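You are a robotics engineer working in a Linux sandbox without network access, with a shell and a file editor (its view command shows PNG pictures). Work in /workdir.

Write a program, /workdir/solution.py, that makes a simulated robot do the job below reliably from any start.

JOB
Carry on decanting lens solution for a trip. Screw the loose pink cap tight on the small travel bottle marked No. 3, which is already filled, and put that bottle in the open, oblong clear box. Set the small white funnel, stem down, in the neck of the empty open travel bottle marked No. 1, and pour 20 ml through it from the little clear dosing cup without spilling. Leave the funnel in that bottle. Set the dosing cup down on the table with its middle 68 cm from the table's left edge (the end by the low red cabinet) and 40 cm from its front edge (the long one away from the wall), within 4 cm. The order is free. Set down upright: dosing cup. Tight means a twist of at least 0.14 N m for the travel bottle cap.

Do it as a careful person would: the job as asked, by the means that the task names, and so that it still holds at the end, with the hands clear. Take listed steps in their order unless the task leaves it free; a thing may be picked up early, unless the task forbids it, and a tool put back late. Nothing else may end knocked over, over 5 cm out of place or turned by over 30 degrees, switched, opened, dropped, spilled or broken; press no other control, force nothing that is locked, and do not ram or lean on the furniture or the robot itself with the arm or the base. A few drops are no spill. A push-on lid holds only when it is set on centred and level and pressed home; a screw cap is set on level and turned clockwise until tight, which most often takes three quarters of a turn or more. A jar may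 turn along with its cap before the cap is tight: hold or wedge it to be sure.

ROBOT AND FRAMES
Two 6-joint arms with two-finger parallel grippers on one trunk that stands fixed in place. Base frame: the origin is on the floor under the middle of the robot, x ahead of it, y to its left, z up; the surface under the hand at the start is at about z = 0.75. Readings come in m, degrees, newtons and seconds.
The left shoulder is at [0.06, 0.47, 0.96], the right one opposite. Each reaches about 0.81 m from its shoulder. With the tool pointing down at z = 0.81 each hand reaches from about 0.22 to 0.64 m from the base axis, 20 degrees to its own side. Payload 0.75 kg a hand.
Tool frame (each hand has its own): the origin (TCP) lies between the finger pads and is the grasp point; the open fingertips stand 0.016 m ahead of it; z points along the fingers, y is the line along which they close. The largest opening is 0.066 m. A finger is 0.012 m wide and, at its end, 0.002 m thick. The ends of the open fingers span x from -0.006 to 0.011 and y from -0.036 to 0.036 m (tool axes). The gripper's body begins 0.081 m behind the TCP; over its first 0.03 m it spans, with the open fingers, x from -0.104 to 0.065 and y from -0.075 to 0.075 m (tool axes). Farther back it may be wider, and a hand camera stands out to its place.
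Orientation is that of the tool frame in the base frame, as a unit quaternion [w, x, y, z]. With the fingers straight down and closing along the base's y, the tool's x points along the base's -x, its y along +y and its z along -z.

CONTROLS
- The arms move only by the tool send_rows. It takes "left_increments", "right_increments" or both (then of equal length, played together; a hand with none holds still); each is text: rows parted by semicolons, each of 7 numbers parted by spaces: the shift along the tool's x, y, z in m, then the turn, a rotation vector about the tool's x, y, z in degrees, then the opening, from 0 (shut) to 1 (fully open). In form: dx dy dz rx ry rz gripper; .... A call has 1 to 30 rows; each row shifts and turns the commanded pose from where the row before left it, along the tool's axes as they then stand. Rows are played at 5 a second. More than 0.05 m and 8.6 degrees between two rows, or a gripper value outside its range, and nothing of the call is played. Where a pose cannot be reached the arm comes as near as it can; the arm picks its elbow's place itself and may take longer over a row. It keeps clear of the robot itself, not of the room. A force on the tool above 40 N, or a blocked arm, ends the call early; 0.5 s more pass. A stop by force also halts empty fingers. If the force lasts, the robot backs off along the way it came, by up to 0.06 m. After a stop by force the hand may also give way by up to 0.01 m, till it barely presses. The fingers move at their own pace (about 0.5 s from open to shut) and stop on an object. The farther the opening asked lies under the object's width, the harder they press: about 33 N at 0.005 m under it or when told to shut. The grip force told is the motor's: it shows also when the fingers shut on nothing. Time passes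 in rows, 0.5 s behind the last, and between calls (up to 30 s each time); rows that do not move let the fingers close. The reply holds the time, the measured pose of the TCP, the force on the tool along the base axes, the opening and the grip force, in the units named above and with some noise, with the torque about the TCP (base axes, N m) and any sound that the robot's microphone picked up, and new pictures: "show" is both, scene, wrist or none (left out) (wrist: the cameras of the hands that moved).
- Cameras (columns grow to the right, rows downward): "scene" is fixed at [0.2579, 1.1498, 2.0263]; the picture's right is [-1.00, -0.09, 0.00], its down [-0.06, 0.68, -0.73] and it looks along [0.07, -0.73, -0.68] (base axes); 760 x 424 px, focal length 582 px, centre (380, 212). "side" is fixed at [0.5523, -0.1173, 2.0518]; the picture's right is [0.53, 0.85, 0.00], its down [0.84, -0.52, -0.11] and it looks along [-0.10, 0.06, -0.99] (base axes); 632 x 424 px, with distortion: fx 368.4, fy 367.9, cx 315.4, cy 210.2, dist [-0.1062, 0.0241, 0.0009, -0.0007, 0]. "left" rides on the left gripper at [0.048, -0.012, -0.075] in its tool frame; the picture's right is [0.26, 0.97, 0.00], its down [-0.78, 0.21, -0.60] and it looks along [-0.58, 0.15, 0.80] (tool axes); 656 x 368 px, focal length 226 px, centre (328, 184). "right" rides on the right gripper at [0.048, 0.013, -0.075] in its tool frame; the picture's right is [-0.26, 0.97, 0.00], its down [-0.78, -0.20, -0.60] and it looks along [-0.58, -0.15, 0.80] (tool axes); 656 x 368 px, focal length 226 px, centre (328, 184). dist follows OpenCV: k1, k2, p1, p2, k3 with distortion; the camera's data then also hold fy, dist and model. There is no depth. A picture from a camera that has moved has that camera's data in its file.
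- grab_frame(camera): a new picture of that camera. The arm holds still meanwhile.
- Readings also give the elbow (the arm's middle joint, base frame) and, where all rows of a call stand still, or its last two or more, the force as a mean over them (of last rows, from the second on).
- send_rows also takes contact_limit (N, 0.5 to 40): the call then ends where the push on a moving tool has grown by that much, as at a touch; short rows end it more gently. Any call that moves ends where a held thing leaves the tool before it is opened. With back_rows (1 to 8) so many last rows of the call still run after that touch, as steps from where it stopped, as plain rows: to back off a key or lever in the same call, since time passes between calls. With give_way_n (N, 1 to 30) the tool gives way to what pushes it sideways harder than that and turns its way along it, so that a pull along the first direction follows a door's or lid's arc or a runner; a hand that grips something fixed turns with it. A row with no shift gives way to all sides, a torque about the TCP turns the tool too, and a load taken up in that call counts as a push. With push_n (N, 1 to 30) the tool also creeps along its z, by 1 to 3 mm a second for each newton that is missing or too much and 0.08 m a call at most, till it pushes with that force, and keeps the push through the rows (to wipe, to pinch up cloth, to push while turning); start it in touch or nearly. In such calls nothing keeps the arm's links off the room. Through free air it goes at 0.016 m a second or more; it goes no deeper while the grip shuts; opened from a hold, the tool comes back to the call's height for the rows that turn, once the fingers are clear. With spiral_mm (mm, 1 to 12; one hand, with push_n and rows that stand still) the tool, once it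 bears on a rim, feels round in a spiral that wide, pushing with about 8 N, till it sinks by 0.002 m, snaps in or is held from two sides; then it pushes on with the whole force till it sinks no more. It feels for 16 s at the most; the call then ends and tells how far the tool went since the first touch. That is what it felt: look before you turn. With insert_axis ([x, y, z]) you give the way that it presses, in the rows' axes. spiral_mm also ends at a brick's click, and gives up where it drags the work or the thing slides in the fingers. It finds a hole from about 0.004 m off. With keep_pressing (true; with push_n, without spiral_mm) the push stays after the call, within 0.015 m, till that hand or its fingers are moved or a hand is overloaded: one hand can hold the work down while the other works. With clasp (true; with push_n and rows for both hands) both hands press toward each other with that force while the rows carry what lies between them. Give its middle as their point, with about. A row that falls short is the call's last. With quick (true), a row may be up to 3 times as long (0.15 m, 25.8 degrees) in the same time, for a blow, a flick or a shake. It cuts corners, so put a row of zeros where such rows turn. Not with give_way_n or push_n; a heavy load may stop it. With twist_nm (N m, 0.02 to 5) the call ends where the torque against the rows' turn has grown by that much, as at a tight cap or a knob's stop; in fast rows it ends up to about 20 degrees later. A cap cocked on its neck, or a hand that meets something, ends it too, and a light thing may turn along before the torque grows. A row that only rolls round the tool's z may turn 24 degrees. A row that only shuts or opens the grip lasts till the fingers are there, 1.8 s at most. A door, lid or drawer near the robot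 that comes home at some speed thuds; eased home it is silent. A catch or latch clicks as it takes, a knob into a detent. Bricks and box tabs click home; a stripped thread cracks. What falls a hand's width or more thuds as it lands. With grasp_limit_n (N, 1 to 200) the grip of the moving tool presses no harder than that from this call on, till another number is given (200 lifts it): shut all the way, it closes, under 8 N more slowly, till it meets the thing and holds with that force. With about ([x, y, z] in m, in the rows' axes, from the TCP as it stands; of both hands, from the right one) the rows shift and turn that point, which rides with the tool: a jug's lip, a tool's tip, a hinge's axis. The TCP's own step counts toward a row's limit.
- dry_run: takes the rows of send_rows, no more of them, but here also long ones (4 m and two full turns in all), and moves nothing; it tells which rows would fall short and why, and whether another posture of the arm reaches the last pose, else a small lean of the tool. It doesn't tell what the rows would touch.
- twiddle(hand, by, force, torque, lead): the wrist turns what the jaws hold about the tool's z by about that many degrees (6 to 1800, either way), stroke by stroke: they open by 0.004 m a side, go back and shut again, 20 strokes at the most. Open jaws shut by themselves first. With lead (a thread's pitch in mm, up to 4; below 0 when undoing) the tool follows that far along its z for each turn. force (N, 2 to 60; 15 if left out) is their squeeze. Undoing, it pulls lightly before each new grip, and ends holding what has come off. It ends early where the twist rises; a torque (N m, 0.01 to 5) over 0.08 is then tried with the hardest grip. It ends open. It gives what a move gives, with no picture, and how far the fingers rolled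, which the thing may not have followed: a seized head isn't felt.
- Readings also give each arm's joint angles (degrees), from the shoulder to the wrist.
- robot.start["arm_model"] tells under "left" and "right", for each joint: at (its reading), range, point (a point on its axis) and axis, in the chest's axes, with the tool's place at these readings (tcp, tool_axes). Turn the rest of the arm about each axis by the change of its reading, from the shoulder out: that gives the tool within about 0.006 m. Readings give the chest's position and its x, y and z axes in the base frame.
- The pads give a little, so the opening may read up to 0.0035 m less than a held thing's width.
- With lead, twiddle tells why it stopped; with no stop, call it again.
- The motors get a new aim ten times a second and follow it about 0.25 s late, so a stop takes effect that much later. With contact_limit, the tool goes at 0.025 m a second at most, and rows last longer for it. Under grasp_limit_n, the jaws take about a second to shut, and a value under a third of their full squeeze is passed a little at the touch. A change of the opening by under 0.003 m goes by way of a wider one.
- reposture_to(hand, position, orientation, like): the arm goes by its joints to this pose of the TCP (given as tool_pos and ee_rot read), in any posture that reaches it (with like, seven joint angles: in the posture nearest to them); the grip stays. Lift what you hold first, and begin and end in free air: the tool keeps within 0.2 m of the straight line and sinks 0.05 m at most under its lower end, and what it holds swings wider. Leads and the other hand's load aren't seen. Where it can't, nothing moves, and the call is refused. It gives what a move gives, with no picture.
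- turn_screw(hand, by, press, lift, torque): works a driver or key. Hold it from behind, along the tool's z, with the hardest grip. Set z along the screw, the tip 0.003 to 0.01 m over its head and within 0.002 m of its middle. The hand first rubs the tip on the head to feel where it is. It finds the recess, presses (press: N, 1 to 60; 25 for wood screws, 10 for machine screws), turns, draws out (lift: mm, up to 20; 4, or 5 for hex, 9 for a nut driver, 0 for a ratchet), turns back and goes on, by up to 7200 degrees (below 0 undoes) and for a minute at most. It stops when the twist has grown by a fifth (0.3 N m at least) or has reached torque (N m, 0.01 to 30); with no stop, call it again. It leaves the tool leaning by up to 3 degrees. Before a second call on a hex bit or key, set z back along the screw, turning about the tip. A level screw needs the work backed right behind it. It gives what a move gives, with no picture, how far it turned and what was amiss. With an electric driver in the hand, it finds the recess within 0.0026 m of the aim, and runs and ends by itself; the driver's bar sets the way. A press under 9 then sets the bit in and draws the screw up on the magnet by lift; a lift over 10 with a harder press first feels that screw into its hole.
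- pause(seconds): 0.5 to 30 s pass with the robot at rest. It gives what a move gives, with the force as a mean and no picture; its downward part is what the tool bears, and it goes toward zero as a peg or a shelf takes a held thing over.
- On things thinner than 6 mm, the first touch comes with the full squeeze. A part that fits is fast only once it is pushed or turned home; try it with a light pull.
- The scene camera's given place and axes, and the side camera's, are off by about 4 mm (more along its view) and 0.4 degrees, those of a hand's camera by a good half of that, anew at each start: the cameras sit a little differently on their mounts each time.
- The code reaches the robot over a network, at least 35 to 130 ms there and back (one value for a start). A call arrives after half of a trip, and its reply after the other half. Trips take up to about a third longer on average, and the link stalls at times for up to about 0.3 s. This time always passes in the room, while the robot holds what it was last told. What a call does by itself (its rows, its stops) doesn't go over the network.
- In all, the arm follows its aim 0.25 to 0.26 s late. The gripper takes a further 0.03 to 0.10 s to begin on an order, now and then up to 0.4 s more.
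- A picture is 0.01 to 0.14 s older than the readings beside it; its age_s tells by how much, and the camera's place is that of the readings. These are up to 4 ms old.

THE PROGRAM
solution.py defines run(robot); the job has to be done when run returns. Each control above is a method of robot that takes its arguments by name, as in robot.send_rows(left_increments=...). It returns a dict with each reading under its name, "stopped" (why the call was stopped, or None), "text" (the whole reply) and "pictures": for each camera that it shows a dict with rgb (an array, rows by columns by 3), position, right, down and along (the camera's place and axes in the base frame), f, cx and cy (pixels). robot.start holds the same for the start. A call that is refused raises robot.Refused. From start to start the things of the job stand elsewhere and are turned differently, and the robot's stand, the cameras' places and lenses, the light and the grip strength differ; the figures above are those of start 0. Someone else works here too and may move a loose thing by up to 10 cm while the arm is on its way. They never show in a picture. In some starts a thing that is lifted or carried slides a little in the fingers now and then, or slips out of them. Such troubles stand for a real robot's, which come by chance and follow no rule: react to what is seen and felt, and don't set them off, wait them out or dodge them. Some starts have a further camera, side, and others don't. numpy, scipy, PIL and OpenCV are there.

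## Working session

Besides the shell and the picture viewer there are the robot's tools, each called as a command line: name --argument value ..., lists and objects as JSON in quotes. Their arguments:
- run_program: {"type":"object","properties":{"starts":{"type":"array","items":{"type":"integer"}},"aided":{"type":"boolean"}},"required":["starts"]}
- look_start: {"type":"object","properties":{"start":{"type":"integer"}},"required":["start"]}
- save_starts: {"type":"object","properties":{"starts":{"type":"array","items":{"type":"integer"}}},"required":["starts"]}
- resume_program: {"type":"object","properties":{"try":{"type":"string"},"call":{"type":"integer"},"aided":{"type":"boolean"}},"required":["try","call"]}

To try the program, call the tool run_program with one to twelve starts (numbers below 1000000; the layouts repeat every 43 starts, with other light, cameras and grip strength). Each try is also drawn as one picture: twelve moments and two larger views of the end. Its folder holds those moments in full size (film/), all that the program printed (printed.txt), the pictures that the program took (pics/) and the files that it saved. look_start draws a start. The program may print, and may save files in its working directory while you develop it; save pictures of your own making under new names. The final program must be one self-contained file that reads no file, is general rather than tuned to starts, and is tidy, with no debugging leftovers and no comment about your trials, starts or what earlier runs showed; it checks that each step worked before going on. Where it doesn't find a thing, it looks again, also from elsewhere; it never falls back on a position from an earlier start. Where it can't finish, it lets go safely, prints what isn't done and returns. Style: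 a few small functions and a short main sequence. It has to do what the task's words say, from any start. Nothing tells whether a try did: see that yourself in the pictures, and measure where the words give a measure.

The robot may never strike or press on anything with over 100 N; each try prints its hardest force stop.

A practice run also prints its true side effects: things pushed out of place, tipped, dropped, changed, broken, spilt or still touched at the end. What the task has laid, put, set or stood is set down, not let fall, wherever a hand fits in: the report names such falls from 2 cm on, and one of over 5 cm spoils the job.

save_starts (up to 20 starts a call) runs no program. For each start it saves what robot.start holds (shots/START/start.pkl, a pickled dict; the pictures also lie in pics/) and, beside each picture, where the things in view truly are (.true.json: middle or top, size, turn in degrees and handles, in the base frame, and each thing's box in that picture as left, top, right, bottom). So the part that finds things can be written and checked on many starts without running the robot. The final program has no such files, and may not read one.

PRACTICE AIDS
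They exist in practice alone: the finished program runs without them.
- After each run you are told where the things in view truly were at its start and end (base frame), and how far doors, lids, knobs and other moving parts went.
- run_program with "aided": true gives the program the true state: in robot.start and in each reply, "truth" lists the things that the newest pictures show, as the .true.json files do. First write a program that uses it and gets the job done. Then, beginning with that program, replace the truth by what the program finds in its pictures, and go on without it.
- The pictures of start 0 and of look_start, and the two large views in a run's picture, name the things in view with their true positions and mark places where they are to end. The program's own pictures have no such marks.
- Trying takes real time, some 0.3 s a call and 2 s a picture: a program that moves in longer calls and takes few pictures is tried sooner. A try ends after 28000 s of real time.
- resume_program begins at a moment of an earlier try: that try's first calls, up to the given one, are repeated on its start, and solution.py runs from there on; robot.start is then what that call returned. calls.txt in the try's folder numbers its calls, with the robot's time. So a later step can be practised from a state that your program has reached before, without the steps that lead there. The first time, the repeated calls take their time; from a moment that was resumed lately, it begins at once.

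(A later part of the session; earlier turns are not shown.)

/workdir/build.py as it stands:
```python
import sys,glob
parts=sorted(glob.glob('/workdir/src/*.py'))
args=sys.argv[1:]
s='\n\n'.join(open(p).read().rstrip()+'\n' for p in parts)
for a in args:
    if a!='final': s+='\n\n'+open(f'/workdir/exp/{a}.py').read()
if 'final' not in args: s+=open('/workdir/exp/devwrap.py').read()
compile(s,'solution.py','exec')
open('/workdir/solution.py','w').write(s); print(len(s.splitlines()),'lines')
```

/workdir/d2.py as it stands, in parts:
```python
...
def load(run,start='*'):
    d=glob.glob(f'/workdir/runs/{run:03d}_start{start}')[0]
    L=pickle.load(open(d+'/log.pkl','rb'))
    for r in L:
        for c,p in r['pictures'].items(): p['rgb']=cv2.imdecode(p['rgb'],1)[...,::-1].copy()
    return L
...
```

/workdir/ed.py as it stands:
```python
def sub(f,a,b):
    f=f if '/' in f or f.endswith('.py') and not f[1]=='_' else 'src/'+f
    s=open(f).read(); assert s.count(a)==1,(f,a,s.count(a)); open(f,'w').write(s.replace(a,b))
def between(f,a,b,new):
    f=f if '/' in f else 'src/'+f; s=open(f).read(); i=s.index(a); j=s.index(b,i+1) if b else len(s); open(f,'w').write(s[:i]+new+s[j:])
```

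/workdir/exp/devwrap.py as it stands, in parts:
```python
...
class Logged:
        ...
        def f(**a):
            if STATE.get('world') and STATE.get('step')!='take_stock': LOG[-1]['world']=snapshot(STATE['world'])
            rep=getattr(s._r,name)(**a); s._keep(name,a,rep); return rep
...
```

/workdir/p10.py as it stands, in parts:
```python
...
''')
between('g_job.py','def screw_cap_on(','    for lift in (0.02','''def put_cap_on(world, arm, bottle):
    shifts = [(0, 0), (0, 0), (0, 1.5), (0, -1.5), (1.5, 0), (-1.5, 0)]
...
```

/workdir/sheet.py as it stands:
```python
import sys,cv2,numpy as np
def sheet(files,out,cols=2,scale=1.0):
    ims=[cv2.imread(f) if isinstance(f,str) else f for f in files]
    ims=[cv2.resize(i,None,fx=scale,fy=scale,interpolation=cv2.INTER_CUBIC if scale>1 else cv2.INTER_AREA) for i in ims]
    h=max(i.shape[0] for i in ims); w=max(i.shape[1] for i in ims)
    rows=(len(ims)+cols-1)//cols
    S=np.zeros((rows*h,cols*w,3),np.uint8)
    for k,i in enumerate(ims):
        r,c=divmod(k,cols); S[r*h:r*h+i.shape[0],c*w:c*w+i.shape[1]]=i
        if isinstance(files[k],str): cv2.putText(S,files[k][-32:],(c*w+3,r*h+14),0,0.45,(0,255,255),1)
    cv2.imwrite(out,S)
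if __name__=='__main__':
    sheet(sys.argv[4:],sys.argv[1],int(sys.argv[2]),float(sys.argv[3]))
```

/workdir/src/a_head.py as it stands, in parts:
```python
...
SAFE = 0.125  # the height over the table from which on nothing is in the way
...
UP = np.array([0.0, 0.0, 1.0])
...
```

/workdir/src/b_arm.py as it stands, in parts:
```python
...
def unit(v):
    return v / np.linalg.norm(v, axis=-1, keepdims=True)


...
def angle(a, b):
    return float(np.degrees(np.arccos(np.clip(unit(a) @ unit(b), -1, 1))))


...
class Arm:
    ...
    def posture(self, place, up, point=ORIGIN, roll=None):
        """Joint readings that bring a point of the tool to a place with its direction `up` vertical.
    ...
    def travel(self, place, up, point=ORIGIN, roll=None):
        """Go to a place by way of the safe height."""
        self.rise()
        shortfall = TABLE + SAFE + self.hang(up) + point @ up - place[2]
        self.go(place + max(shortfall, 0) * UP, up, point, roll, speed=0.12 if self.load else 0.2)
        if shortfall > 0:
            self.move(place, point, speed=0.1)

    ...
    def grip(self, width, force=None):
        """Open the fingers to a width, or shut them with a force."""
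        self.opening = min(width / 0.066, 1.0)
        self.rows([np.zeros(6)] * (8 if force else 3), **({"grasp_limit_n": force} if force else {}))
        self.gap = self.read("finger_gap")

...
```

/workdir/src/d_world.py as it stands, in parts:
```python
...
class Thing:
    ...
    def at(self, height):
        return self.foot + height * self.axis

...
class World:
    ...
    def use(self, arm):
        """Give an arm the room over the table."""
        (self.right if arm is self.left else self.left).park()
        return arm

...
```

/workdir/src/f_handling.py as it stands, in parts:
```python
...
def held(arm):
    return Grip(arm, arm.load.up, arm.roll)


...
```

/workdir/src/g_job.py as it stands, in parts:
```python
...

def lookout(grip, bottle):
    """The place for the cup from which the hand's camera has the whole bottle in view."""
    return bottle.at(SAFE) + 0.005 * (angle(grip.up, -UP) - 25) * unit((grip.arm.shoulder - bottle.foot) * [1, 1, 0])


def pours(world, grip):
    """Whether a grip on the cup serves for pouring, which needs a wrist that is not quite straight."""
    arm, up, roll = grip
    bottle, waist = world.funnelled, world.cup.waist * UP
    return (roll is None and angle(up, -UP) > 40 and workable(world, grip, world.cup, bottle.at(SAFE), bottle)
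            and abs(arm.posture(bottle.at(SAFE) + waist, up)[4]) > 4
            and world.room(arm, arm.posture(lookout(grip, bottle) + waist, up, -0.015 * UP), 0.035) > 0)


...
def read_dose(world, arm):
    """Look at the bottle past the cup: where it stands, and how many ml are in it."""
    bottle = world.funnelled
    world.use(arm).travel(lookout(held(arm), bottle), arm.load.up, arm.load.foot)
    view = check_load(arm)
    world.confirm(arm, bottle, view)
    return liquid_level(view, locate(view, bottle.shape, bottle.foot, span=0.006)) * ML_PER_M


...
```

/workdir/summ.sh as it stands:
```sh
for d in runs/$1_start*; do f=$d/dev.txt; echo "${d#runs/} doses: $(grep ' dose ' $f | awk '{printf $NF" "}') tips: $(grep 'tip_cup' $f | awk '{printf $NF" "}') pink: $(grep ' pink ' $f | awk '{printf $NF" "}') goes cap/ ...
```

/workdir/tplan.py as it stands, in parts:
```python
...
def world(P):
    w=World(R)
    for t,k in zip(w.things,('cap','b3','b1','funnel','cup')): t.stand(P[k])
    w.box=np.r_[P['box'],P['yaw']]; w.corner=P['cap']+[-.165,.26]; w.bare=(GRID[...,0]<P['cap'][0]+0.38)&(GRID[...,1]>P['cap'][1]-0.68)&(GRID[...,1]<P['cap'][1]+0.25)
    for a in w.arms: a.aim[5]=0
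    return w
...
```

```bash
cd /workdir && bash summ.sh 066 | cut -c1-200; for s in runs/066_start*; do echo $s $(sed -n '/pack_bottle/,/free_cup/p' $s/dev.txt | grep ' box ' | sed 's/.*box//; s/array//; s/  */ /g' | tr '\n' '|'); done | cut -c1-330; sed -n '/pack_bottle/,/free_cup/p' runs/066_start74/dev.txt | cut -c1-130 | head -30;  sed -n '/ pour/,$p' runs/066_start74/dev.txt | cut -c1-170 | head -24
```

```text
066_start59 doses: 0.0 20.0 20.5  tips: 70 72  pink: 0.047  goes cap/funnel: 1/2 twist: q5 -56  
066_start61 doses: 16.3 22.2  tips: 70  pink: 0.108  goes cap/funnel: 1/2 twist: q5 -71  
066_start65 doses: 0.0 21.5  tips: 70  pink: 0.085  goes cap/funnel: 2/2 twist: q5 -71  [228 t510] TROUBLE the funnel is not in the hand;
066_start68 doses: 0.0 22.1  tips: 70  pink: 0.112  goes cap/funnel: 1/1 twist: q5 -61  
066_start69 doses: 0.0 23.3  tips: 70  pink: 0.078  goes cap/funnel: 1/1 twist: q5 -84  
066_start70 doses: 7.9 22.1  tips: 70  pink: 0.115  goes cap/funnel: 1/1 twist: q5 -66  
066_start71 doses: 0.0 20.8  tips: 70  pink: 0.118  goes cap/funnel: 2/3 twist: q5 -71  [221 t521] TROUBLE the funnel is not where it should be;
066_start72 doses: 0.0 20.1 20.8  tips: 70 72  pink: 0.06  goes cap/funnel: 1/1 twist: q5 -71  
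066_start73 doses: 0.0 21.4  tips: 70  pink: 0.059  goes cap/funnel: 1/2 twist: q5 -61  
066_start74 doses: 0.0  tips: 70  pink: 0.117  goes cap/funnel: 1/5 twist: q5 -68  [200 t478] TROUBLE the box is out of reach;[409 t809] TROUBLE the right arm cannot reach [ 0.19 -0.22  0.88];[419 t83
066_start86 doses: 0.0 21.4  tips: 70  pink: 0.061  goes cap/funnel: 1/1 twist: q5 -59  
066_start87 doses: 0.0 21.9  tips: 70  pink: 0.087  goes cap/funnel: 1/1 twist: q5 -56  [233 t558] TROUBLE the funnel is not in the hand;
runs/066_start59 l loaded None False False| r 0.98 True (([ 3, -1]), 0)| r loaded 0.68 True (([ 5, -3]), 2)| r 0.96 True (([ 3, -1]), 180)|
runs/066_start61 l loaded None False False| r 0.95 True (([-4, 3]), 1)| l loaded 0.77 True (([-1, 4]), 180)| l 0.81 True (([-4, 6]), 0)|
runs/066_start65 l loaded None False False| r 0.99 True (([-1, -6]), 1)| r loaded 0.69 True (([-3, -9]), 1)| r 0.98 True (([-1, -6]), 1)|
runs/066_start68 l loaded None False False| r 0.95 True (([ 0, -6]), 178)| l loaded 0.73 True (([ 0, -3]), 179)| r 0.93 True (([ 0, -6]), 179)|
runs/066_start69 l loaded None False False| r 0.99 True (([-4, 0]), 180)| l loaded 0.83 True (([-5, 3]), 180)| l 0.99 True (([-5, 2]), 180)|
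runs/066_start70 l loaded None False False| r 0.96 True (([2, 3]), 0)| r loaded 0.76 True (([2, 4]), 1)| r 0.94 True (([2, 3]), 0)|
runs/066_start71 l loaded None False False| r 0.98 True (([-5, 9]), 1)| l loaded 0.6 True (([-7, 5]), 1)| l 0.84 True (([-8, 4]), 0)|
runs/066_start72 l loaded None False False| r 0.98 True (([-2, -2]), 0)| r loaded 0.69 True (([-2, -2]), 179)| r 0.97 True (([-2, -3]), 0)|
runs/066_start73 l loaded None False False| r 0.99 True (([4, 3]), 0)| r loaded 0.75 True (([3, 2]), 0)| r 0.98 True (([4, 4]), 0)|
runs/066_start74 l loaded None False False| r 0.91 True (([1, 2]), 0)| r loaded 0.74 True (([5, 4]), 1)| is out of reach| r loaded 0.77 True (([4, 2]), 1)| r loaded 0.74 True (([3, 2]), 1)| r loaded 0.71 True (([3, 2]), 1)| r 0.92 True (([2, 2]), 0)|
runs/066_start86 l loaded None False False| r 0.99 True (([-4, 5]), 1)| l loaded 0.68 True (([-3, 6]), 0)| r 0.97 True (([-4, 5]), 0)|
runs/066_start87 l loaded None False False| r 0.96 True (([1, 1]), 180)| r loaded 0.72 True (([2, 0]), 1)| r 0.96 True (([1, 1]), 180)|
[165 t394] pack_bottle 
[165 t394]   box l loaded None False False
[169 t405]   box r  0.91 True (array([1, 2]), 0)
[169 t405] set_down ('left', [385, 55, 750])
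[175 t422]   load l b3 0.68 foot [ 0.7  0.4 82.2] up [ 0.7  1.  -0. ] gap 0.0252 true tilt 1 err [1 0 5] z 26 rel 312
[183 t438]   sees l b3 True [0.81] moved [ 2.1 -0.1 -0.2] err (array([1, 0]), 0)
[183 t438] pick ('b3', 'right', 45, None)
[183 t438] close_in ('right', array([-0.71,  0.  , -0.71]), None)
[187 t449]   sees r b3 True [0.71] moved [-0.5 -0.1 -0.7] err (array([0, 0]), 0)
[190 t454]   sees r b3 True [0.66] moved [-0.1 -1.2  0.1] err (array([ 0, -1]), 0)
[197 t470]   load r b3 0.43 foot [54.6 -0.1 58.7] up [-0.1  0.5  0.1] gap 0.0248 true tilt 2 err [1 0 2] z 110 rel 312
[200 t478]   load r b3 0.45 foot [54.8  0.4 58. ] up [ 0.3 -0.3 -0.3] gap 0.0248 true tilt 1 err [2 0 5] z 134 rel 312
[200 t478]   box r loaded 0.74 True (array([5, 4]), 1)
[200 t478] TROUBLE the box is out of reach
[200 t478] regroup 
[203 t487]   load r b3 0.45 foot [55.2  0.7 58. ] up [ 0.2 -0.6 -0.2] gap 0.0248 true tilt 1 err [ 2 -1  5] z 127 rel 311
[203 t487]   sees r b1 True [0.6] moved [-1.1  0.8  0.5] err (array([2, 1]), 0)
[205 t491]   load r b3 0.4 foot [55.4  0.7 58. ] up [ 0.  -0.1 -0. ] gap 0.0248 true tilt 1 err [2 0 4] z 128 rel 312
[205 t491]   sees r funnel True [0.73] moved [-0.6  1.2  0. ] err (array([2, 1]), 0)
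[207 t497]   load r b3 0.48 foot [55.5  0.9 57.3] up [ 0.2 -0.4 -0.1] gap 0.0248 true tilt 1 err [2 0 5] z 130 rel 312
[207 t497]   sees r cup True [0.76] moved [0.5 1.7 0.2] err (array([6, 2]), 0)
[209 t504]   load r b3 0.43 foot [55.3  0.9 57.2] up [-0.1  0.2  0.1] gap 0.0248 true tilt 0 err [1 1 4] z 122 rel 312
[209 t504]   box r loaded 0.77 True (array([4, 2]), 1)
[209 t504] find_missing []
[209 t504] pack_bottle 
[211 t506]   load r b3 0.43 foot [55.2  0.9 57.2] up [-0.1  0.1  0.1] gap 0.0248 true tilt 0 err [1 0 4] z 126 rel 312
[211 t506]   box r loaded 0.74 True (array([3, 2]), 1)
[213 t508]   load r b3 0.41 foot [55.2  0.8 57.3] up [-0.1  0.2  0. ] gap 0.0248 true tilt 1 err [2 0 4] z 133 rel 312
[213 t508]   box r loaded 0.71 True (array([3, 2]), 1)
[213 t508] set_down ('right', [655, -109, 752])
[383 t725] pour 
[383 t725] pick ('cup', 'right', 50, None)
[383 t725] close_in ('right', array([-0.77,  0.  , -0.64]), None)
[385 t730]   sees r cup True [0.82] moved [-1.6 -1.6  0.1] err (array([5, 1]), 0)
[388 t737]   sees r cup True [0.61] moved [-0.  -0.3  0.4] err (array([5, 1]), 0)
[395 t754]   load r cup 0 foot [18.8  0.  18.1] up [ 0.  -0.4  0. ] gap 0.034 true tilt 0 err [5 1 1] z 124 
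[397 t760]   load r cup 0 foot [18.8  0.  18.1] up [0. 0. 0.] gap 0.034 true tilt 0 err [3 2 2] z 129 
[397 t760]   sees r b1 True [0.63] moved [-2.4 -2.  -2.6] err (array([1, 0]), 0)
[397 t760]   dose 0.0
[397 t760] tip_cup 70
[409 t809] TROUBLE the right arm cannot reach [ 0.19 -0.22  0.88]
[409 t809] regroup 
[410 t810]   sees r b1 False [] moved [0. 0. 0.] err (array([1, 0]), 0)
[415 t826]   sees l b1 True [0.73] moved [ 0.2 -2.  -0.2] err (array([ 1, -2]), 0)
[419 t837]   load r cup 0 foot [18.8  0.  18.1] up [0. 0. 0.] gap 0.034 true tilt 0 err [4 2 2] z 164 
[419 t837]   box r loaded 0.62 True (array([4, 5]), 1)
[419 t837] find_missing []
[419 t837] pour 
[419 t837] TROUBLE the right arm cannot reach [ 0.19 -0.22  0.88]
[419 t837] regroup 
[420 t839]   sees r b1 False [] moved [0. 0. 0.] err (array([ 1, -2]), 0)
[424 t850]   sees l b1 True [0.73] moved [-0.1  0.6 -0.2] err (array([ 1, -1]), 0)
[428 t862]   load r cup 0 foot [18.8  0.  18.1] up [0. 0. 0.] gap 0.034 true tilt 0 err [3 3 1] z 168 
[428 t862]   box r loaded 0.59 True (array([3, 5]), 1)
```

```bash
cd /workdir && python3 - <<'EOF'
from ed import *
between('g_job.py','def lookout(','def pours(','''def lookouts(grip, bottle):
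    """Places for the cup from which the hand's camera has the bottle in view, the best one first."""
    back = 0.005 * (angle(grip.up, -UP) - 25) * unit((grip.arm.shoulder - bottle.foot) * [1, 1, 0])
    return [bottle.at(SAFE) + share * back for share in (1, 0.9, 0.8, 0.7)]


''')
sub('g_job.py','arm.posture(lookout(grip, bottle) + waist, up, -0.015 * UP)','arm.posture(lookouts(grip, bottle)[0] + waist, up, -0.015 * UP)')
sub('g_job.py','''    bottle = world.funnelled
    world.use(arm).travel(lookout(held(arm), bottle), arm.load.up, arm.load.foot)
''','''    bottle, (_, foot, up) = world.funnelled, arm.load
    place = min(lookouts(held(arm), bottle), key=lambda place: arm.posture(place, up, foot) is None)
    world.use(arm).travel(place, up, foot)
''')
EOF
grep -n "lookout" src/*.py exp/hooks.py tplan.py | cut -c1-150
for s in 65 87 71; do echo == $s; sed -n '/seat_funnel/,/regroup/p' runs/066_start$s/dev.txt | cut -c1-150 | head -14; done
```

```text
src/g_job.py:99:def lookouts(grip, bottle):
src/g_job.py:111:            and world.room(arm, arm.posture(lookouts(grip, bottle)[0] + waist, up, -0.015 * UP), 0.035) > 0)
src/g_job.py:185:    place = min(lookouts(held(arm), bottle), key=lambda place: arm.posture(place, up, foot) is None)
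== 65
[212 t477] seat_funnel 
[212 t477] pick ('funnel', 'left', 25, None)
[212 t477] close_in ('left', array([-0.42,  0.  , -0.91]), None)
[216 t487]   sees l funnel True [0.86] moved [ 0.1 -0.4  0.4] err (array([ 1, -4]), 0)
[219 t490]   sees l funnel True [0.88] moved [ 0.5 -0.2  0. ] err (array([ 1, -4]), 0)
[228 t510]   load l funnel 0 foot [21.4  0.  48.8] up [ 0. -0. -0.] gap 0.0 true tilt 69 err [-107    8  139] z 126 
[228 t510] TROUBLE the funnel is not in the hand
[228 t510] regroup 
[269 t584] seat_funnel 
[269 t584] pick_fallen ([430, 118, 755], array([-0.93,  0.07,  0.36]))
[269 t584] pick ('funnel', 'left', 20, np.float64(111.27344100659143))
[269 t584] close_in ('left', array([ 0.34,  0.  , -0.94]), 111)
[271 t587]   sees l funnel True [0.9] moved [-0.2 -0.3  0.1] err (array([27, -5]), 69)
[275 t598]   sees l funnel True [0.89] moved [ 0.3 -1.   0.1] err (array([28, -6]), 69)
== 87
[220 t531] seat_funnel 
[220 t531] pick ('funnel', 'right', 25, None)
[220 t531] close_in ('right', array([-0.42,  0.  , -0.91]), None)
[222 t535]   sees r funnel True [0.87] moved [ 0.3 -0.2  0.1] err (array([2, 1]), 0)
[225 t538]   sees r funnel True [0.88] moved [-0.1 -0.2 -0.1] err (array([2, 1]), 0)
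[233 t558]   load r funnel 0 foot [21.6  0.  49. ] up [ 0.   0.1 -0. ] gap 0.0 true tilt 69 err [-89  48 133] z 120 
[233 t558] TROUBLE the funnel is not in the hand
[233 t558] regroup 
[281 t668] seat_funnel 
[281 t668] pick_fallen ([459, -132, 754], array([-0.82,  0.45,  0.36]))
[281 t668] pick ('funnel', 'right', 10, np.float64(-95.27724817765743))
[281 t668] close_in ('right', array([ 0.17,  0.  , -0.98]), -95)
[283 t671]   sees r funnel True [0.93] moved [ 0.2 -0.1 -0. ] err (array([ 25, -10]), 69)
[286 t681]   sees r funnel True [0.91] moved [-0.1  0.1  0.1] err (array([ 25, -10]), 69)
== 71
[216 t513] seat_funnel 
[216 t513] pick ('funnel', 'left', 25, None)
[216 t513] close_in ('left', array([-0.42,  0.  , -0.91]), None)
[218 t517]   sees l funnel True [0.84] moved [-0.7  0.9  0.9] err (array([-7,  2]), 0)
[221 t521]   sees l funnel False [0.07] moved [0. 0. 0.] err (array([ 37, -77]), 69)
[221 t521] TROUBLE the funnel is not where it should be
[221 t521] regroup 
[286 t674] seat_funnel 
[286 t674] pick_fallen ([405, 236, 755], array([ 0.46, -0.81,  0.36]))
[286 t674] pick ('funnel', 'left', 20, np.float64(18.255186208307368))
[286 t674] close_in ('left', array([ 0.34,  0.  , -0.94]), 18)
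[288 t678]   sees l funnel True [0.84] moved [ 0.1 -0.1 -0.1] err (array([-20,  25]), 69)
[291 t685]   sees l funnel True [0.85] moved [ 0.3 -0.3  0.9] err (array([-20,  24]), 69)
[298 t701]   load l funnel 0.8 foot [39.2 -1.9 32.5] up [ -2.  -53.8  -0.7] gap 0.0445 true tilt 70 err [-6  2  2] z 119 
```

```bash
cd /workdir && cat > t74.py <<'EOF'
from d2 import *
for s,side,a,b in ((65,'left',219,229),(87,'right',225,234),(71,'left',217,222)):
    L=pickle.load(open(f'runs/066_start{s}/log.pkl','rb')); print(s)
    for k in range(a,b):
        r=L[k]; f=[t for t in r.get('truth') or [] if t['name']=='small funnel' and 'centre' in t]
        extra=[l[:90] for l in r['text'].split('\n') if not l.startswith(('left','right','t:','chest'))][:2]
        print(' ',k,round(r['t'],1),np.round(r[side+'_tool_pos'],3),'gap',r[side+'_finger_gap'],r[side+'_finger_force'],r['args'].get('grasp_limit_n'),f and (f[0]['centre'],f[0]['tilt']),extra)
EOF
python3 t74.py | cut -c1-230
```

```text
65
  219 490.2 [0.276 0.15  0.868] gap 0.0659 0.1 None ([0.297, 0.131, 0.778], 0) []
  220 491.6 [0.276 0.151 0.867] gap 0.0659 0.1 None ([0.297, 0.131, 0.778], 0) []
  221 493.8 [0.282 0.134 0.828] gap 0.0659 0.1 None ([0.403, 0.122, 0.765], 69) []
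  222 495.7 [0.287 0.121 0.804] gap 0.0659 0.0 None ([0.403, 0.122, 0.765], 69) []
  223 496.9 [0.289 0.121 0.804] gap 0.0659 0.1 None ([0.403, 0.122, 0.765], 69) []
  224 498.0 [0.286 0.123 0.803] gap 0.0659 0.0 None ([0.403, 0.122, 0.765], 69) []
  225 504.0 [0.286 0.125 0.803] gap 0.0 0.0 7 ([0.403, 0.122, 0.765], 69) []
  226 506.1 [0.286 0.125 0.803] gap 0.0 0.0 37 ([0.403, 0.122, 0.765], 69) []
  227 509.1 [0.292 0.13  0.927] gap 0.0 0.1 None ([0.403, 0.122, 0.765], 69) []
  228 509.8 [0.292 0.13  0.927] gap 0.0 0.0 None ([0.403, 0.122, 0.765], 69) []
87
  225 538.4 [ 0.328 -0.098  0.868] gap 0.066 0.0 None ([0.344, -0.072, 0.778], 0) []
  226 540.0 [ 0.328 -0.098  0.867] gap 0.066 0.1 None ([0.344, -0.072, 0.778], 0) []
  227 542.0 [ 0.337 -0.085  0.83 ] gap 0.066 0.1 None ([0.434, -0.122, 0.765], 69) []
  228 544.1 [ 0.346 -0.074  0.806] gap 0.066 0.1 None ([0.434, -0.122, 0.765], 69) []
  229 545.5 [ 0.346 -0.076  0.804] gap 0.066 0.1 None ([0.434, -0.122, 0.765], 69) []
  230 551.6 [ 0.344 -0.079  0.8  ] gap 0.0 19.4 7 ([0.434, -0.122, 0.765], 69) []
  231 553.9 [ 0.344 -0.079  0.8  ] gap 0.0 19.8 37 ([0.434, -0.122, 0.765], 69) []
  232 556.9 [ 0.343 -0.08   0.923] gap 0.0 19.9 None ([0.434, -0.122, 0.765], 69) []
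  233 557.8 [ 0.344 -0.079  0.923] gap 0.0 19.6 None ([0.434, -0.122, 0.765], 69) []
71
  217 516.2 [0.424 0.162 0.894] gap 0.066 0.1 None ([0.47, 0.132, 0.778], 0) []
  218 517.0 [0.424 0.162 0.894] gap 0.066 0.2 None ([0.47, 0.132, 0.778], 0) []
  219 518.7 [0.444 0.148 0.898] gap 0.066 0.1 None ([0.47, 0.132, 0.778], 0) []
  220 520.1 [0.445 0.149 0.873] gap 0.066 0.0 None ([0.435, 0.196, 0.776], 67) []
  221 521.0 [0.445 0.15  0.872] gap 0.066 0.0 None ([0.426, 0.211, 0.765], 69) []
```

```bash
cd /workdir && python3 build.py common hooks
```

```text
1689 lines
```

run_program --starts '[74,117]' --aided true

```text
start 74: the program ran to its end; ended at 878 s after 372 calls; force stops 0; side effects: none; picture: runs/067_start74/film.png
truly, at the start (base frame, m): travel bottle middle [0.44, -0.07, 0.79], turned 115.0 degrees; travel box middle [0.674, -0.09, 0.78], turned 43.0 degrees; small funnel middle [0.352, -0.045, 0.778], turned -143.0 degrees; travel bottle middle [0.251, -0.104, 0.79], turned 71.0 degrees; dosing cup middle [0.482, -0.357, 0.771], turned 78.0 degrees; table top [0.615, -0.12, 0.75], turned -90.0 degrees; travel bottle cap middle [0.33, 0.09, 0.761], turned -90.0 degrees
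truly, at the end (base frame, m): travel bottle middle [0.656, -0.107, 0.794], turned 6.0 degrees; travel box middle [0.673, -0.09, 0.78], turned 44.0 degrees; small funnel middle [0.251, -0.104, 0.833], turned -18.0 degrees; travel bottle middle [0.251, -0.104, 0.79], turned 72.0 degrees; dosing cup middle [0.568, -0.335, 0.771], turned 78.0 degrees; table top [0.615, -0.12, 0.75], turned -90.0 degrees; microfibre cloth middle [0.543, -0.692, 0.753], its own corners [[0.454, -0.61, 0.753], [0.461, -0.776, 0.753], [0.627, -0.772, 0.753], [0.621, -0.606, 0.753]], 100% lying open; lens case cap middle [0.672, -0.625, 0.783], turned -90.0 degrees
truly, parts that move: lens solution bottle flip lid turns from 0 (shut) to 150 (open) degrees: -0 at the start, -0 to -0 on the way, -0 at the end
seat_funnel: the funnel is not in the hand

start 117: the program ran to its end; ended at 746 s after 350 calls; force stops 0; side effects: none; picture: runs/067_start117/film.png
truly, at the start (base frame, m): travel bottle middle [0.44, -0.07, 0.79], turned 115.0 degrees; travel box middle [0.674, -0.09, 0.78], turned 43.0 degrees; small funnel middle [0.352, -0.045, 0.778], turned -143.0 degrees; travel bottle middle [0.251, -0.104, 0.79], turned 71.0 degrees; dosing cup middle [0.482, -0.357, 0.771], turned 78.0 degrees; table top [0.615, -0.12, 0.75], turned -90.0 degrees; travel bottle cap middle [0.33, 0.09, 0.761], turned -90.0 degrees
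truly, at the end (base frame, m): travel bottle middle [0.654, -0.108, 0.794], turned 23.0 degrees; travel box middle [0.67, -0.089, 0.78], turned 45.0 degrees; small funnel middle [0.25, -0.105, 0.833], turned -141.0 degrees; travel bottle middle [0.25, -0.105, 0.79], turned 69.0 degrees; dosing cup middle [0.574, -0.334, 0.771], turned 79.0 degrees; table top [0.615, -0.12, 0.75], turned -90.0 degrees; microfibre cloth middle [0.543, -0.692, 0.753], its own corners [[0.454, -0.61, 0.753], [0.461, -0.776, 0.753], [0.627, -0.772, 0.753], [0.621, -0.606, 0.753]], 100% lying open; lens case cap middle [0.672, -0.625, 0.783], turned -90.0 degrees
truly, parts that move: lens solution bottle flip lid turns from 0 (shut) to 150 (open) degrees: -0 at the start, -0 to -0 on the way, -0 at the end
pack_bottle: the box is out of reach
```

```bash
cd /workdir && bash summ.sh 067 | cut -c1-200; cp -r src src_bak11; python3 build.py final && grep -n -i "truth\|open(\|pickle\|start [0-9]\|trial\|debug" solution.py | head; grep -n "print(" solution.py
```

```text
067_start117 doses: 0.0 22.2  tips: 70  pink: 0.116  goes cap/funnel: 1/2 twist: q5 -87  [198 t467] TROUBLE the box is out of reach;
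067_start74 doses: 0.0 22.2  tips: 70  pink: 0.117  goes cap/funnel: 1/1 twist: q5 -73  [221 t530] TROUBLE the funnel is not in the hand;
1506 lines
1492:            print(f"{step.__name__}: {trouble}")
1504:            print(f"Not done: {part}")
1506:        print("Not done: clearing the hands")
```

run_program --starts '[33,34,35,36,37,38,39,40,41,42]'

```text
start 33: the program ran to its end; ended at 723 s after 316 calls; force stops 0; side effects: none; picture: runs/068_start33/film.png
truly, at the start (base frame, m): travel bottle middle [0.496, 0.106, 0.79], turned -43.0 degrees; travel box middle [0.649, -0.083, 0.78], turned 52.0 degrees; small funnel middle [0.43, -0.116, 0.778], turned 102.0 degrees; travel bottle middle [0.514, -0.254, 0.79], turned 179.0 degrees; dosing cup middle [0.417, -0.268, 0.771], turned -151.0 degrees; table top [0.615, -0.12, 0.75], turned -90.0 degrees; travel bottle cap middle [0.33, 0.09, 0.761], turned -90.0 degrees
truly, at the end (base frame, m): travel bottle middle [0.634, -0.101, 0.794], turned -167.0 degrees; travel box middle [0.643, -0.086, 0.78], turned 55.0 degrees; small funnel middle [0.514, -0.254, 0.833], turned 88.0 degrees; travel bottle middle [0.514, -0.254, 0.79], turned 178.0 degrees; dosing cup middle [0.584, -0.342, 0.771], turned -170.0 degrees; table top [0.615, -0.12, 0.75], turned -90.0 degrees; microfibre cloth middle [0.543, -0.692, 0.753], its own corners [[0.454, -0.61, 0.753], [0.46, -0.776, 0.753], [0.627, -0.772, 0.753], [0.621, -0.606, 0.753]], 100% lying open
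truly, parts that move: lens solution bottle flip lid turns from 0 (shut) to 150 (open) degrees: -0 at the start, -0 to -0 on the way, -0 at the end

start 34: the program ran to its end; ended at 810 s after 357 calls; force stops 0; side effects: none; picture: runs/068_start34/film.png
truly, at the start (base frame, m): travel bottle middle [0.468, 0.199, 0.79], turned 32.0 degrees; travel box middle [0.551, -0.068, 0.78], turned -164.0 degrees; small funnel middle [0.301, 0.06, 0.778], turned 153.0 degrees; travel bottle middle [0.312, -0.123, 0.79], turned 163.0 degrees; dosing cup middle [0.444, -0.253, 0.771], turned 11.0 degrees; table top [0.615, 0.03, 0.75], turned -90.0 degrees; travel bottle cap middle [0.33, 0.24, 0.761], turned -90.0 degrees
truly, at the end (base frame, m): travel bottle middle [0.52, -0.074, 0.794], turned -74.0 degrees; travel box middle [0.545, -0.063, 0.78], turned -165.0 degrees; small funnel middle [0.312, -0.123, 0.833], turned 133.0 degrees; travel bottle middle [0.312, -0.123, 0.79], turned 163.0 degrees; dosing cup middle [0.565, -0.193, 0.771], turned 10.0 degrees; table top [0.615, 0.03, 0.75], turned -90.0 degrees; microfibre cloth middle [0.543, -0.542, 0.753], its own corners [[0.454, -0.46, 0.753], [0.461, -0.626, 0.753], [0.627, -0.622, 0.753], [0.621, -0.456, 0.753]], 100% lying open; lens case cap middle [0.694, -0.475, 0.783], turned -90.0 degrees; kitchen scale middle [0.544, -0.755, 0.759], turned -90.0 degrees; kitchen scale tare button middle [0.458, -0.81, 0.769], slid to -0.0 (shut 0.0, open 0.002)
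truly, parts that move: kitchen scale tare button slides from 0 (shut) to 2 (open) mm: -0 at the start, -0 to -0 on the way, -0 at the end; lens solution bottle flip lid turns from 0 (shut) to 150 (open) degrees: -0 at the start, -0 to -0 on the way, -0 at the end
screw_cap_on: the cap did not take hold of the bottle

start 35: the program ran to its end; ended at 869 s after 374 calls; force stops 0; side effects: none; picture: runs/068_start35/film.png
truly, at the start (base frame, m): travel bottle middle [0.517, 0.165, 0.79], turned 90.0 degrees; travel box middle [0.613, -0.073, 0.78], turned -24.0 degrees; small funnel middle [0.322, 0.121, 0.778], turned -108.0 degrees; travel bottle middle [0.343, -0.023, 0.79], turned 39.0 degrees; dosing cup middle [0.502, -0.283, 0.771], turned 45.0 degrees; table top [0.615, -0.02, 0.75], turned -90.0 degrees; travel bottle cap middle [0.33, 0.19, 0.761], turned -90.0 degrees
truly, at the end (base frame, m): travel bottle middle [0.619, -0.071, 0.794], turned -50.0 degrees; travel box middle [0.613, -0.073, 0.78], turned -24.0 degrees; small funnel middle [0.343, -0.023, 0.833], turned -51.0 degrees; travel bottle middle [0.343, -0.023, 0.79], turned 39.0 degrees; dosing cup middle [0.568, -0.233, 0.771], turned 46.0 degrees; table top [0.615, -0.02, 0.75], turned -90.0 degrees; microfibre cloth middle [0.543, -0.592, 0.753], its own corners [[0.454, -0.51, 0.753], [0.461, -0.676, 0.753], [0.627, -0.672, 0.753], [0.621, -0.506, 0.753]], 100% lying open; lens case cap middle [0.691, -0.525, 0.783], turned -90.0 degrees
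truly, parts that move: lens solution bottle flip lid turns from 0 (shut) to 150 (open) degrees: -0 at the start, -0 to -0 on the way, -0 at the end; kitchen scale tare button slides from 0 (shut) to 2 (open) mm: -0 at the start, -0 to -0 on the way, -0 at the end
seat_funnel: the funnel is not where it should be

start 36: the program ran to its end; ended at 963 s after 490 calls; force stops 0; side effects: none; picture: runs/068_start36/film.png
truly, at the start (base frame, m): travel bottle middle [0.483, -0.391, 0.79], turned -120.0 degrees; travel box middle [0.481, -0.581, 0.78], turned 57.0 degrees; small funnel middle [0.311, -0.177, 0.778], turned 127.0 degrees; travel bottle middle [0.204, -0.285, 0.79], turned 42.0 degrees; dosing cup middle [0.221, -0.478, 0.771], turned -148.0 degrees; table top [0.456, -0.484, 0.75], turned -135.0 degrees
truly, at the end (base frame, m): travel bottle middle [0.483, -0.391, 0.79], turned -120.0 degrees; travel box middle [0.481, -0.581, 0.78], turned 57.0 degrees; small funnel middle [0.311, -0.177, 0.778], turned 127.0 degrees; travel bottle middle [0.204, -0.285, 0.79], turned 42.0 degrees; dosing cup middle [0.221, -0.478, 0.771], turned -148.0 degrees; table top [0.456, -0.484, 0.75], turned -135.0 degrees; lid middle [0.516, -0.728, 0.768], turned -135.0 degrees; travel bottle cap middle [0.644, -0.601, 0.761], turned -135.0 degrees; travel bottle cap middle [0.403, -0.134, 0.761], turned -135.0 degrees
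truly, parts that move: lens solution bottle flip lid turns from 0 (shut) to 150 (open) degrees: -0 at the start, -0 to -0 on the way, -0 at the end
take_stock: cannot find the dosing cup
take_stock: cannot find the dosing cup
take_stock: cannot find the dosing cup
take_stock: cannot find the dosing cup
Not done: capping and packing bottle No. 3
Not done: pouring into bottle No. 1
Not done: setting the dosing cup in its place

start 37: the program ran to its end; ended at 928 s after 435 calls; force stops 0; side effects: spilled 4 ml or g; something was spilt; picture: runs/068_start37/film.png
truly, at the start (base frame, m): travel bottle middle [0.45, 0.064, 0.79], turned -22.0 degrees; travel box middle [0.49, -0.07, 0.78], turned 130.0 degrees; small funnel middle [0.249, 0.101, 0.778], turned 100.0 degrees; travel bottle middle [0.285, -0.026, 0.79], turned -31.0 degrees; dosing cup middle [0.417, -0.317, 0.771], turned -80.0 degrees; table top [0.615, -0.02, 0.75], turned -90.0 degrees; travel bottle cap middle [0.33, 0.19, 0.761], turned -90.0 degrees
truly, at the end (base frame, m): travel bottle middle [0.493, -0.066, 0.794], turned -150.0 degrees; travel box middle [0.49, -0.07, 0.78], turned 130.0 degrees; small funnel middle [0.284, -0.025, 0.833], turned 107.0 degrees; travel bottle middle [0.284, -0.025, 0.79], turned -13.0 degrees; dosing cup middle [0.567, -0.244, 0.771], turned -78.0 degrees; table top [0.615, -0.02, 0.75], turned -90.0 degrees; microfibre cloth middle [0.543, -0.592, 0.753], its own corners [[0.454, -0.51, 0.753], [0.461, -0.676, 0.753], [0.627, -0.672, 0.753], [0.621, -0.506, 0.753]], 100% lying open; lens case cap middle [0.676, -0.525, 0.783], turned -90.0 degrees
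truly, parts that move: kitchen scale tare button slides from 0 (shut) to 2 (open) mm: -0 at the start, -0 to -0 on the way, -0 at the end
screw_cap_on: the left arm was held up: stopped in row 12 (left hand): the held thing left the tool; the commanded pose is now the measured one

start 38: the program ran to its end; ended at 696 s after 312 calls; force stops 0; side effects: none; picture: runs/068_start38/film.png
truly, at the start (base frame, m): travel bottle middle [0.527, 0.099, 0.79], turned -158.0 degrees; travel box middle [0.589, -0.094, 0.78], turned -16.0 degrees; small funnel middle [0.259, -0.087, 0.778], turned 17.0 degrees; travel bottle middle [0.403, -0.012, 0.79], turned -15.0 degrees; dosing cup middle [0.446, -0.29, 0.771], turned -31.0 degrees; table top [0.615, -0.07, 0.75], turned -90.0 degrees; travel bottle cap middle [0.33, 0.14, 0.761], turned -90.0 degrees
truly, at the end (base frame, m): travel bottle middle [0.594, -0.086, 0.794], turned 74.0 degrees; travel box middle [0.589, -0.094, 0.78], turned -16.0 degrees; small funnel middle [0.403, -0.012, 0.836], turned 21.0 degrees; travel bottle middle [0.403, -0.012, 0.79], turned -15.0 degrees; dosing cup middle [0.574, -0.28, 0.771], turned -34.0 degrees; table top [0.615, -0.07, 0.75], turned -90.0 degrees; microfibre cloth middle [0.543, -0.642, 0.753], its own corners [[0.454, -0.56, 0.753], [0.46, -0.726, 0.753], [0.627, -0.722, 0.753], [0.621, -0.556, 0.753]], 100% lying open; lens case cap middle [0.677, -0.575, 0.783], turned -90.0 degrees
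truly, parts that move: lens solution bottle flip lid turns from 0 (shut) to 150 (open) degrees: -0 at the start, -0 to -0 on the way, -0 at the end; kitchen scale tare button slides from 0 (shut) to 2 (open) mm: -0 at the start, -0 to -0 on the way, -0 at the end

start 39: the program ran to its end; ended at 654 s after 256 calls; force stops 0; side effects: none; picture: runs/068_start39/film.png
truly, at the start (base frame, m): travel bottle middle [0.594, 0.372, 0.79], turned 38.0 degrees; travel box middle [0.708, 0.173, 0.78], turned 109.0 degrees; small funnel middle [0.301, 0.252, 0.778], turned 7.0 degrees; travel bottle middle [0.562, 0.026, 0.79], turned -50.0 degrees; dosing cup middle [0.497, -0.22, 0.771], turned 28.0 degrees; table top [0.665, 0.13, 0.75], turned -90.0 degrees; travel bottle cap middle [0.38, 0.34, 0.761], turned -90.0 degrees
truly, at the end (base frame, m): travel bottle middle [0.594, 0.372, 0.79], turned 38.0 degrees; travel box middle [0.708, 0.173, 0.78], turned 109.0 degrees; small funnel middle [0.301, 0.252, 0.778], turned 7.0 degrees; travel bottle middle [0.562, 0.026, 0.79], turned -50.0 degrees; dosing cup middle [0.497, -0.22, 0.771], turned 28.0 degrees; table top [0.665, 0.13, 0.75], turned -90.0 degrees; travel bottle cap middle [0.38, 0.34, 0.761], turned -90.0 degrees; microfibre cloth middle [0.593, -0.442, 0.753], its own corners [[0.504, -0.36, 0.753], [0.51, -0.526, 0.753], [0.677, -0.522, 0.753], [0.671, -0.356, 0.753]], 100% lying open; kitchen scale tare button middle [0.557, -0.71, 0.769], slid to -0.0 (shut 0.0, open 0.002); kitchen scale middle [0.643, -0.655, 0.759], turned -90.0 degrees
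truly, parts that move: kitchen scale tare button slides from 0 (shut) to 2 (open) mm: -0 at the start, -0 to -0 on the way, -0 at the end; lens solution bottle flip lid turns from 0 (shut) to 150 (open) degrees: -0 at the start, -0 to -0 on the way, -0 at the end
take_stock: cannot find the table's edges
take_stock: cannot find the table's edges
take_stock: cannot find the table's edges
take_stock: cannot find the table's edges
Not done: capping and packing bottle No. 3
Not done: pouring into bottle No. 1
Not done: setting the dosing cup in its place

start 40: the program ran to its end; ended at 830 s after 367 calls; force stops 0; side effects: none; picture: runs/068_start40/film.png
truly, at the start (base frame, m): travel bottle middle [0.44, 0.229, 0.79], turned -55.0 degrees; travel box middle [0.647, 0.13, 0.78], turned 147.0 degrees; small funnel middle [0.299, 0.078, 0.778], turned 24.0 degrees; travel bottle middle [0.455, 0.069, 0.79], turned -117.0 degrees; dosing cup middle [0.416, -0.25, 0.771], turned -24.0 degrees; table top [0.615, 0.03, 0.75], turned -90.0 degrees; travel bottle cap middle [0.33, 0.24, 0.761], turned -90.0 degrees
truly, at the end (base frame, m): travel bottle middle [0.622, 0.15, 0.794], turned -140.0 degrees; travel box middle [0.647, 0.131, 0.78], turned 147.0 degrees; small funnel middle [0.453, 0.071, 0.833], turned -115.0 degrees; travel bottle middle [0.453, 0.071, 0.79], turned -115.0 degrees; dosing cup middle [0.568, -0.18, 0.771], turned -25.0 degrees; table top [0.615, 0.03, 0.75], turned -90.0 degrees; microfibre cloth middle [0.543, -0.542, 0.753], its own corners [[0.454, -0.46, 0.753], [0.46, -0.626, 0.753], [0.627, -0.622, 0.753], [0.621, -0.456, 0.753]], 100% lying open; lens case cap middle [0.691, -0.475, 0.783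], turned -90.0 degrees; kitchen scale middle [0.541, -0.755, 0.759], turned -90.0 degrees; kitchen scale tare button middle [0.455, -0.81, 0.769], slid to -0.0 (shut 0.0, open 0.002)
truly, parts that move: kitchen scale tare button slides from 0 (shut) to 2 (open) mm: -0 at the start, -0 to -0 on the way, -0 at the end; lens solution bottle flip lid turns from 0 (shut) to 150 (open) degrees: -0 at the start, -0 to -0 on the way, -0 at the end
seat_funnel: the funnel is not where it should be

start 41: the program ran to its end; ended at 811 s after 353 calls; force stops 0; side effects: none; picture: runs/068_start41/film.png
truly, at the start (base frame, m): travel bottle middle [0.541, 0.079, 0.79], turned 29.0 degrees; travel box middle [0.537, -0.156, 0.78], turned -148.0 degrees; small funnel middle [0.24, -0.103, 0.778], turned 32.0 degrees; travel bottle middle [0.392, -0.203, 0.79], turned 45.0 degrees; dosing cup middle [0.429, -0.433, 0.771], turned 72.0 degrees; table top [0.615, -0.07, 0.75], turned -90.0 degrees; travel bottle cap middle [0.33, 0.14, 0.761], turned -90.0 degrees
truly, at the end (base frame, m): travel bottle middle [0.542, -0.145, 0.794], turned -87.0 degrees; travel box middle [0.537, -0.156, 0.78], turned -148.0 degrees; small funnel middle [0.392, -0.203, 0.833], turned 13.0 degrees; travel bottle middle [0.392, -0.203, 0.79], turned 44.0 degrees; dosing cup middle [0.583, -0.294, 0.771], turned 92.0 degrees; table top [0.615, -0.07, 0.75], turned -90.0 degrees; microfibre cloth middle [0.543, -0.642, 0.753], its own corners [[0.454, -0.56, 0.753], [0.46, -0.726, 0.753], [0.627, -0.722, 0.753], [0.621, -0.556, 0.753]], 100% lying open; travel bottle cap middle [0.542, -0.145, 0.827], turned -32.0 degrees
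truly, parts that move: lens solution bottle flip lid turns from 0 (shut) to 150 (open) degrees: -0 at the start, -0 to -0 on the way, -0 at the end

start 42: the program ran to its end; ended at 994 s after 483 calls; force stops 0; side effects: none; picture: runs/068_start42/film.png
truly, at the start (base frame, m): travel bottle middle [0.418, 0.168, 0.79], turned 175.0 degrees; travel box middle [0.671, -0.168, 0.78], turned -52.0 degrees; small funnel middle [0.26, 0.116, 0.778], turned 115.0 degrees; travel bottle middle [0.325, -0.223, 0.79], turned 67.0 degrees; dosing cup middle [0.454, -0.217, 0.771], turned -173.0 degrees; table top [0.615, -0.12, 0.75], turned -90.0 degrees; travel bottle cap middle [0.33, 0.09, 0.761], turned -90.0 degrees
truly, at the end (base frame, m): travel bottle middle [0.681, -0.165, 0.794], turned 55.0 degrees; travel box middle [0.671, -0.168, 0.78], turned -52.0 degrees; small funnel middle [0.324, -0.222, 0.833], turned 92.0 degrees; travel bottle middle [0.324, -0.222, 0.79], turned 62.0 degrees; dosing cup middle [0.578, -0.319, 0.771], turned 180.0 degrees; table top [0.615, -0.12, 0.75], turned -90.0 degrees; microfibre cloth middle [0.543, -0.692, 0.753], its own corners [[0.454, -0.61, 0.753], [0.46, -0.776, 0.753], [0.627, -0.772, 0.753], [0.621, -0.606, 0.753]], 100% lying open; lens case cap middle [0.673, -0.625, 0.783], turned -90.0 degrees
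truly, parts that move: lens solution bottle flip lid turns from 0 (shut) to 150 (open) degrees: -0 at the start, -0 to -0 on the way, -0 at the end
free_cup: there is no room for the dosing cup
free_cup: there is no room for the dosing cup
pour: there is no room for the dosing cup
pour: there is no room for the dosing cup
```

View /workdir/runs/068_start36/film.png

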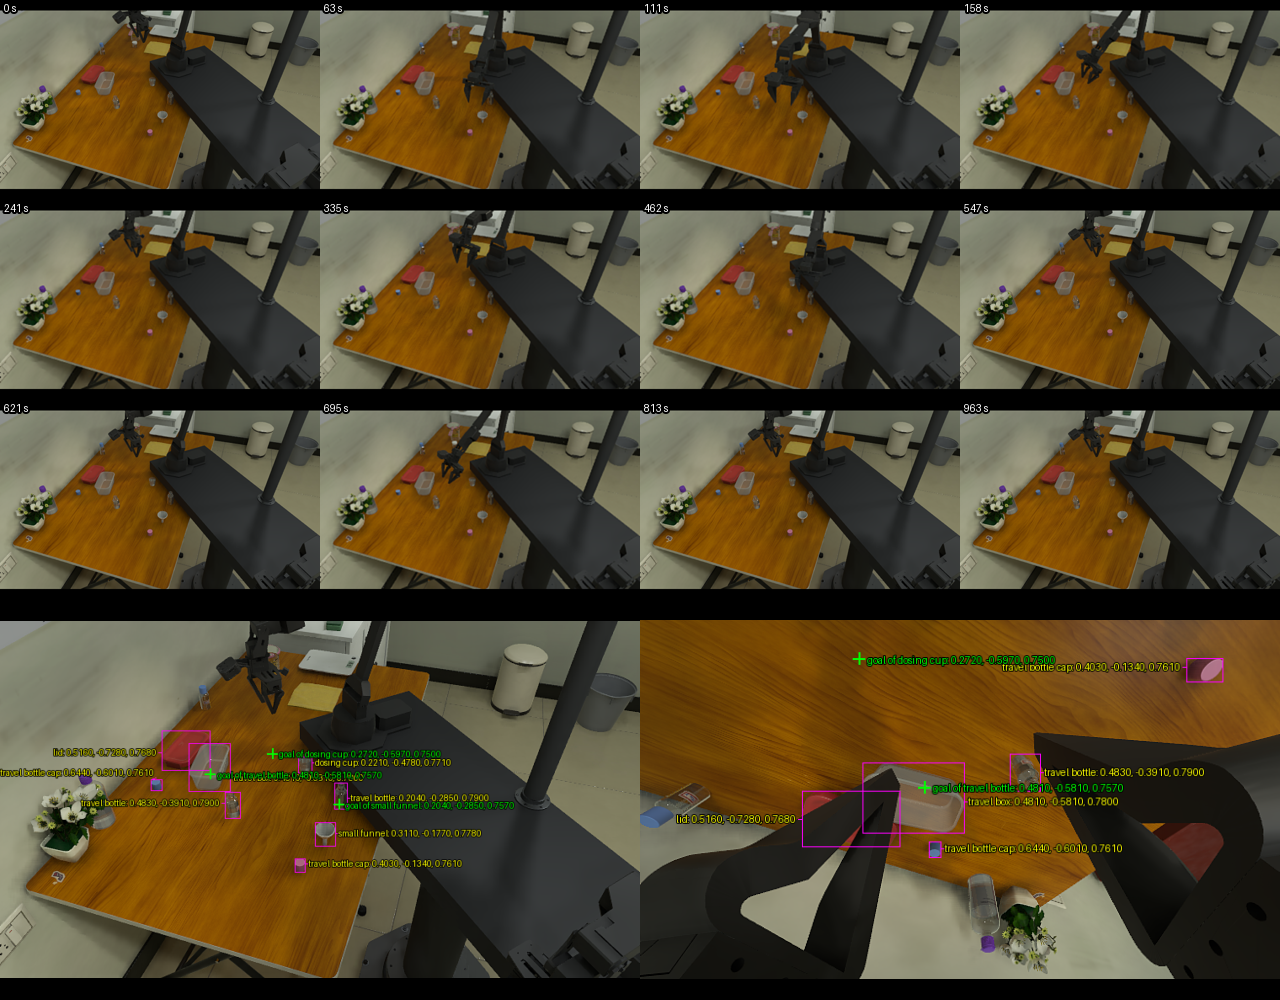

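```bash
cd /workdir; ls runs/068_start37 runs/068_start37/pics | head -20; ls runs/068_start37/pics | wc -l; head -c 600 runs/068_start37/calls.txt; cat runs/068_start37/pics/$(ls runs/068_start37/pics | grep json | sed -n 20p) | head -c 700; grep -n -i "left the tool\|stopped" runs/068_start37/calls.txt | cut -c1-200 | head
```

```text
runs/068_start37:
calls.txt
film
film.png
pics
printed.txt
solution.py

runs/068_start37/pics:
000_left.json
000_left.png
000_right.json
000_right.png
000_scene.json
000_scene.png
000_side.json
000_side.png
006_scene.json
006_scene.png
007_side.json
174
1 0.8 s reposture_to
2 4.6 s send_rows
3 5.3 s reposture_to
4 8.3 s send_rows
5 8.4 s grab_frame
6 8.5 s grab_frame
7 11.1 s send_rows
8 11.8 s send_rows
9 14.2 s send_rows
10 15.0 s send_rows
11 17.6 s send_rows
12 18.4 s send_rows
13 19.2 s reposture_to
14 22.7 s send_rows
15 25.3 s send_rows
16 26.1 s send_rows
17 28.4 s send_rows
18 29.2 s send_rows
19 31.8 s send_rows
20 32.6 s send_rows
21 34.1 s send_rows
22 34.9 s send_rows
23 56.5 s send_rows
24 57.3 s send_rows
25 58.3 s reposture_to
26 62.3 s send_rows
27 66.2 s send_rows
28 67.0 s send_rows
29 69.7 s send_rows
30 70.4 s send_rows
3{"position": [0.3531, 0.2398, 0.9685], "right": [0.8768, -0.4804, -0.0195], "down": [-0.3666, -0.6942, 0.6193], "along": [-0.311, -0.5359, -0.7849], "f": 225.6, "cx": 328.0, "cy": 184.0, "age_s": 0.055}
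```

save_starts --starts '[36,39,79,82,122,125]'

```text
shots/36: start.pkl, pics/000_scene.true.json, pics/000_right.true.json, pics/000_left.true.json, pics/000_side.true.json
shots/39: start.pkl, pics/000_scene.true.json, pics/000_right.true.json, pics/000_left.true.json, pics/000_side.true.json
shots/79: start.pkl, pics/000_scene.true.json, pics/000_right.true.json, pics/000_left.true.json, pics/000_side.true.json
shots/82: start.pkl, pics/000_scene.true.json, pics/000_right.true.json, pics/000_left.true.json, pics/000_side.true.json
shots/122: start.pkl, pics/000_scene.true.json, pics/000_right.true.json, pics/000_left.true.json, pics/000_side.true.json
shots/125: start.pkl, pics/000_scene.true.json, pics/000_right.true.json, pics/000_left.true.json, pics/000_side.true.json
```

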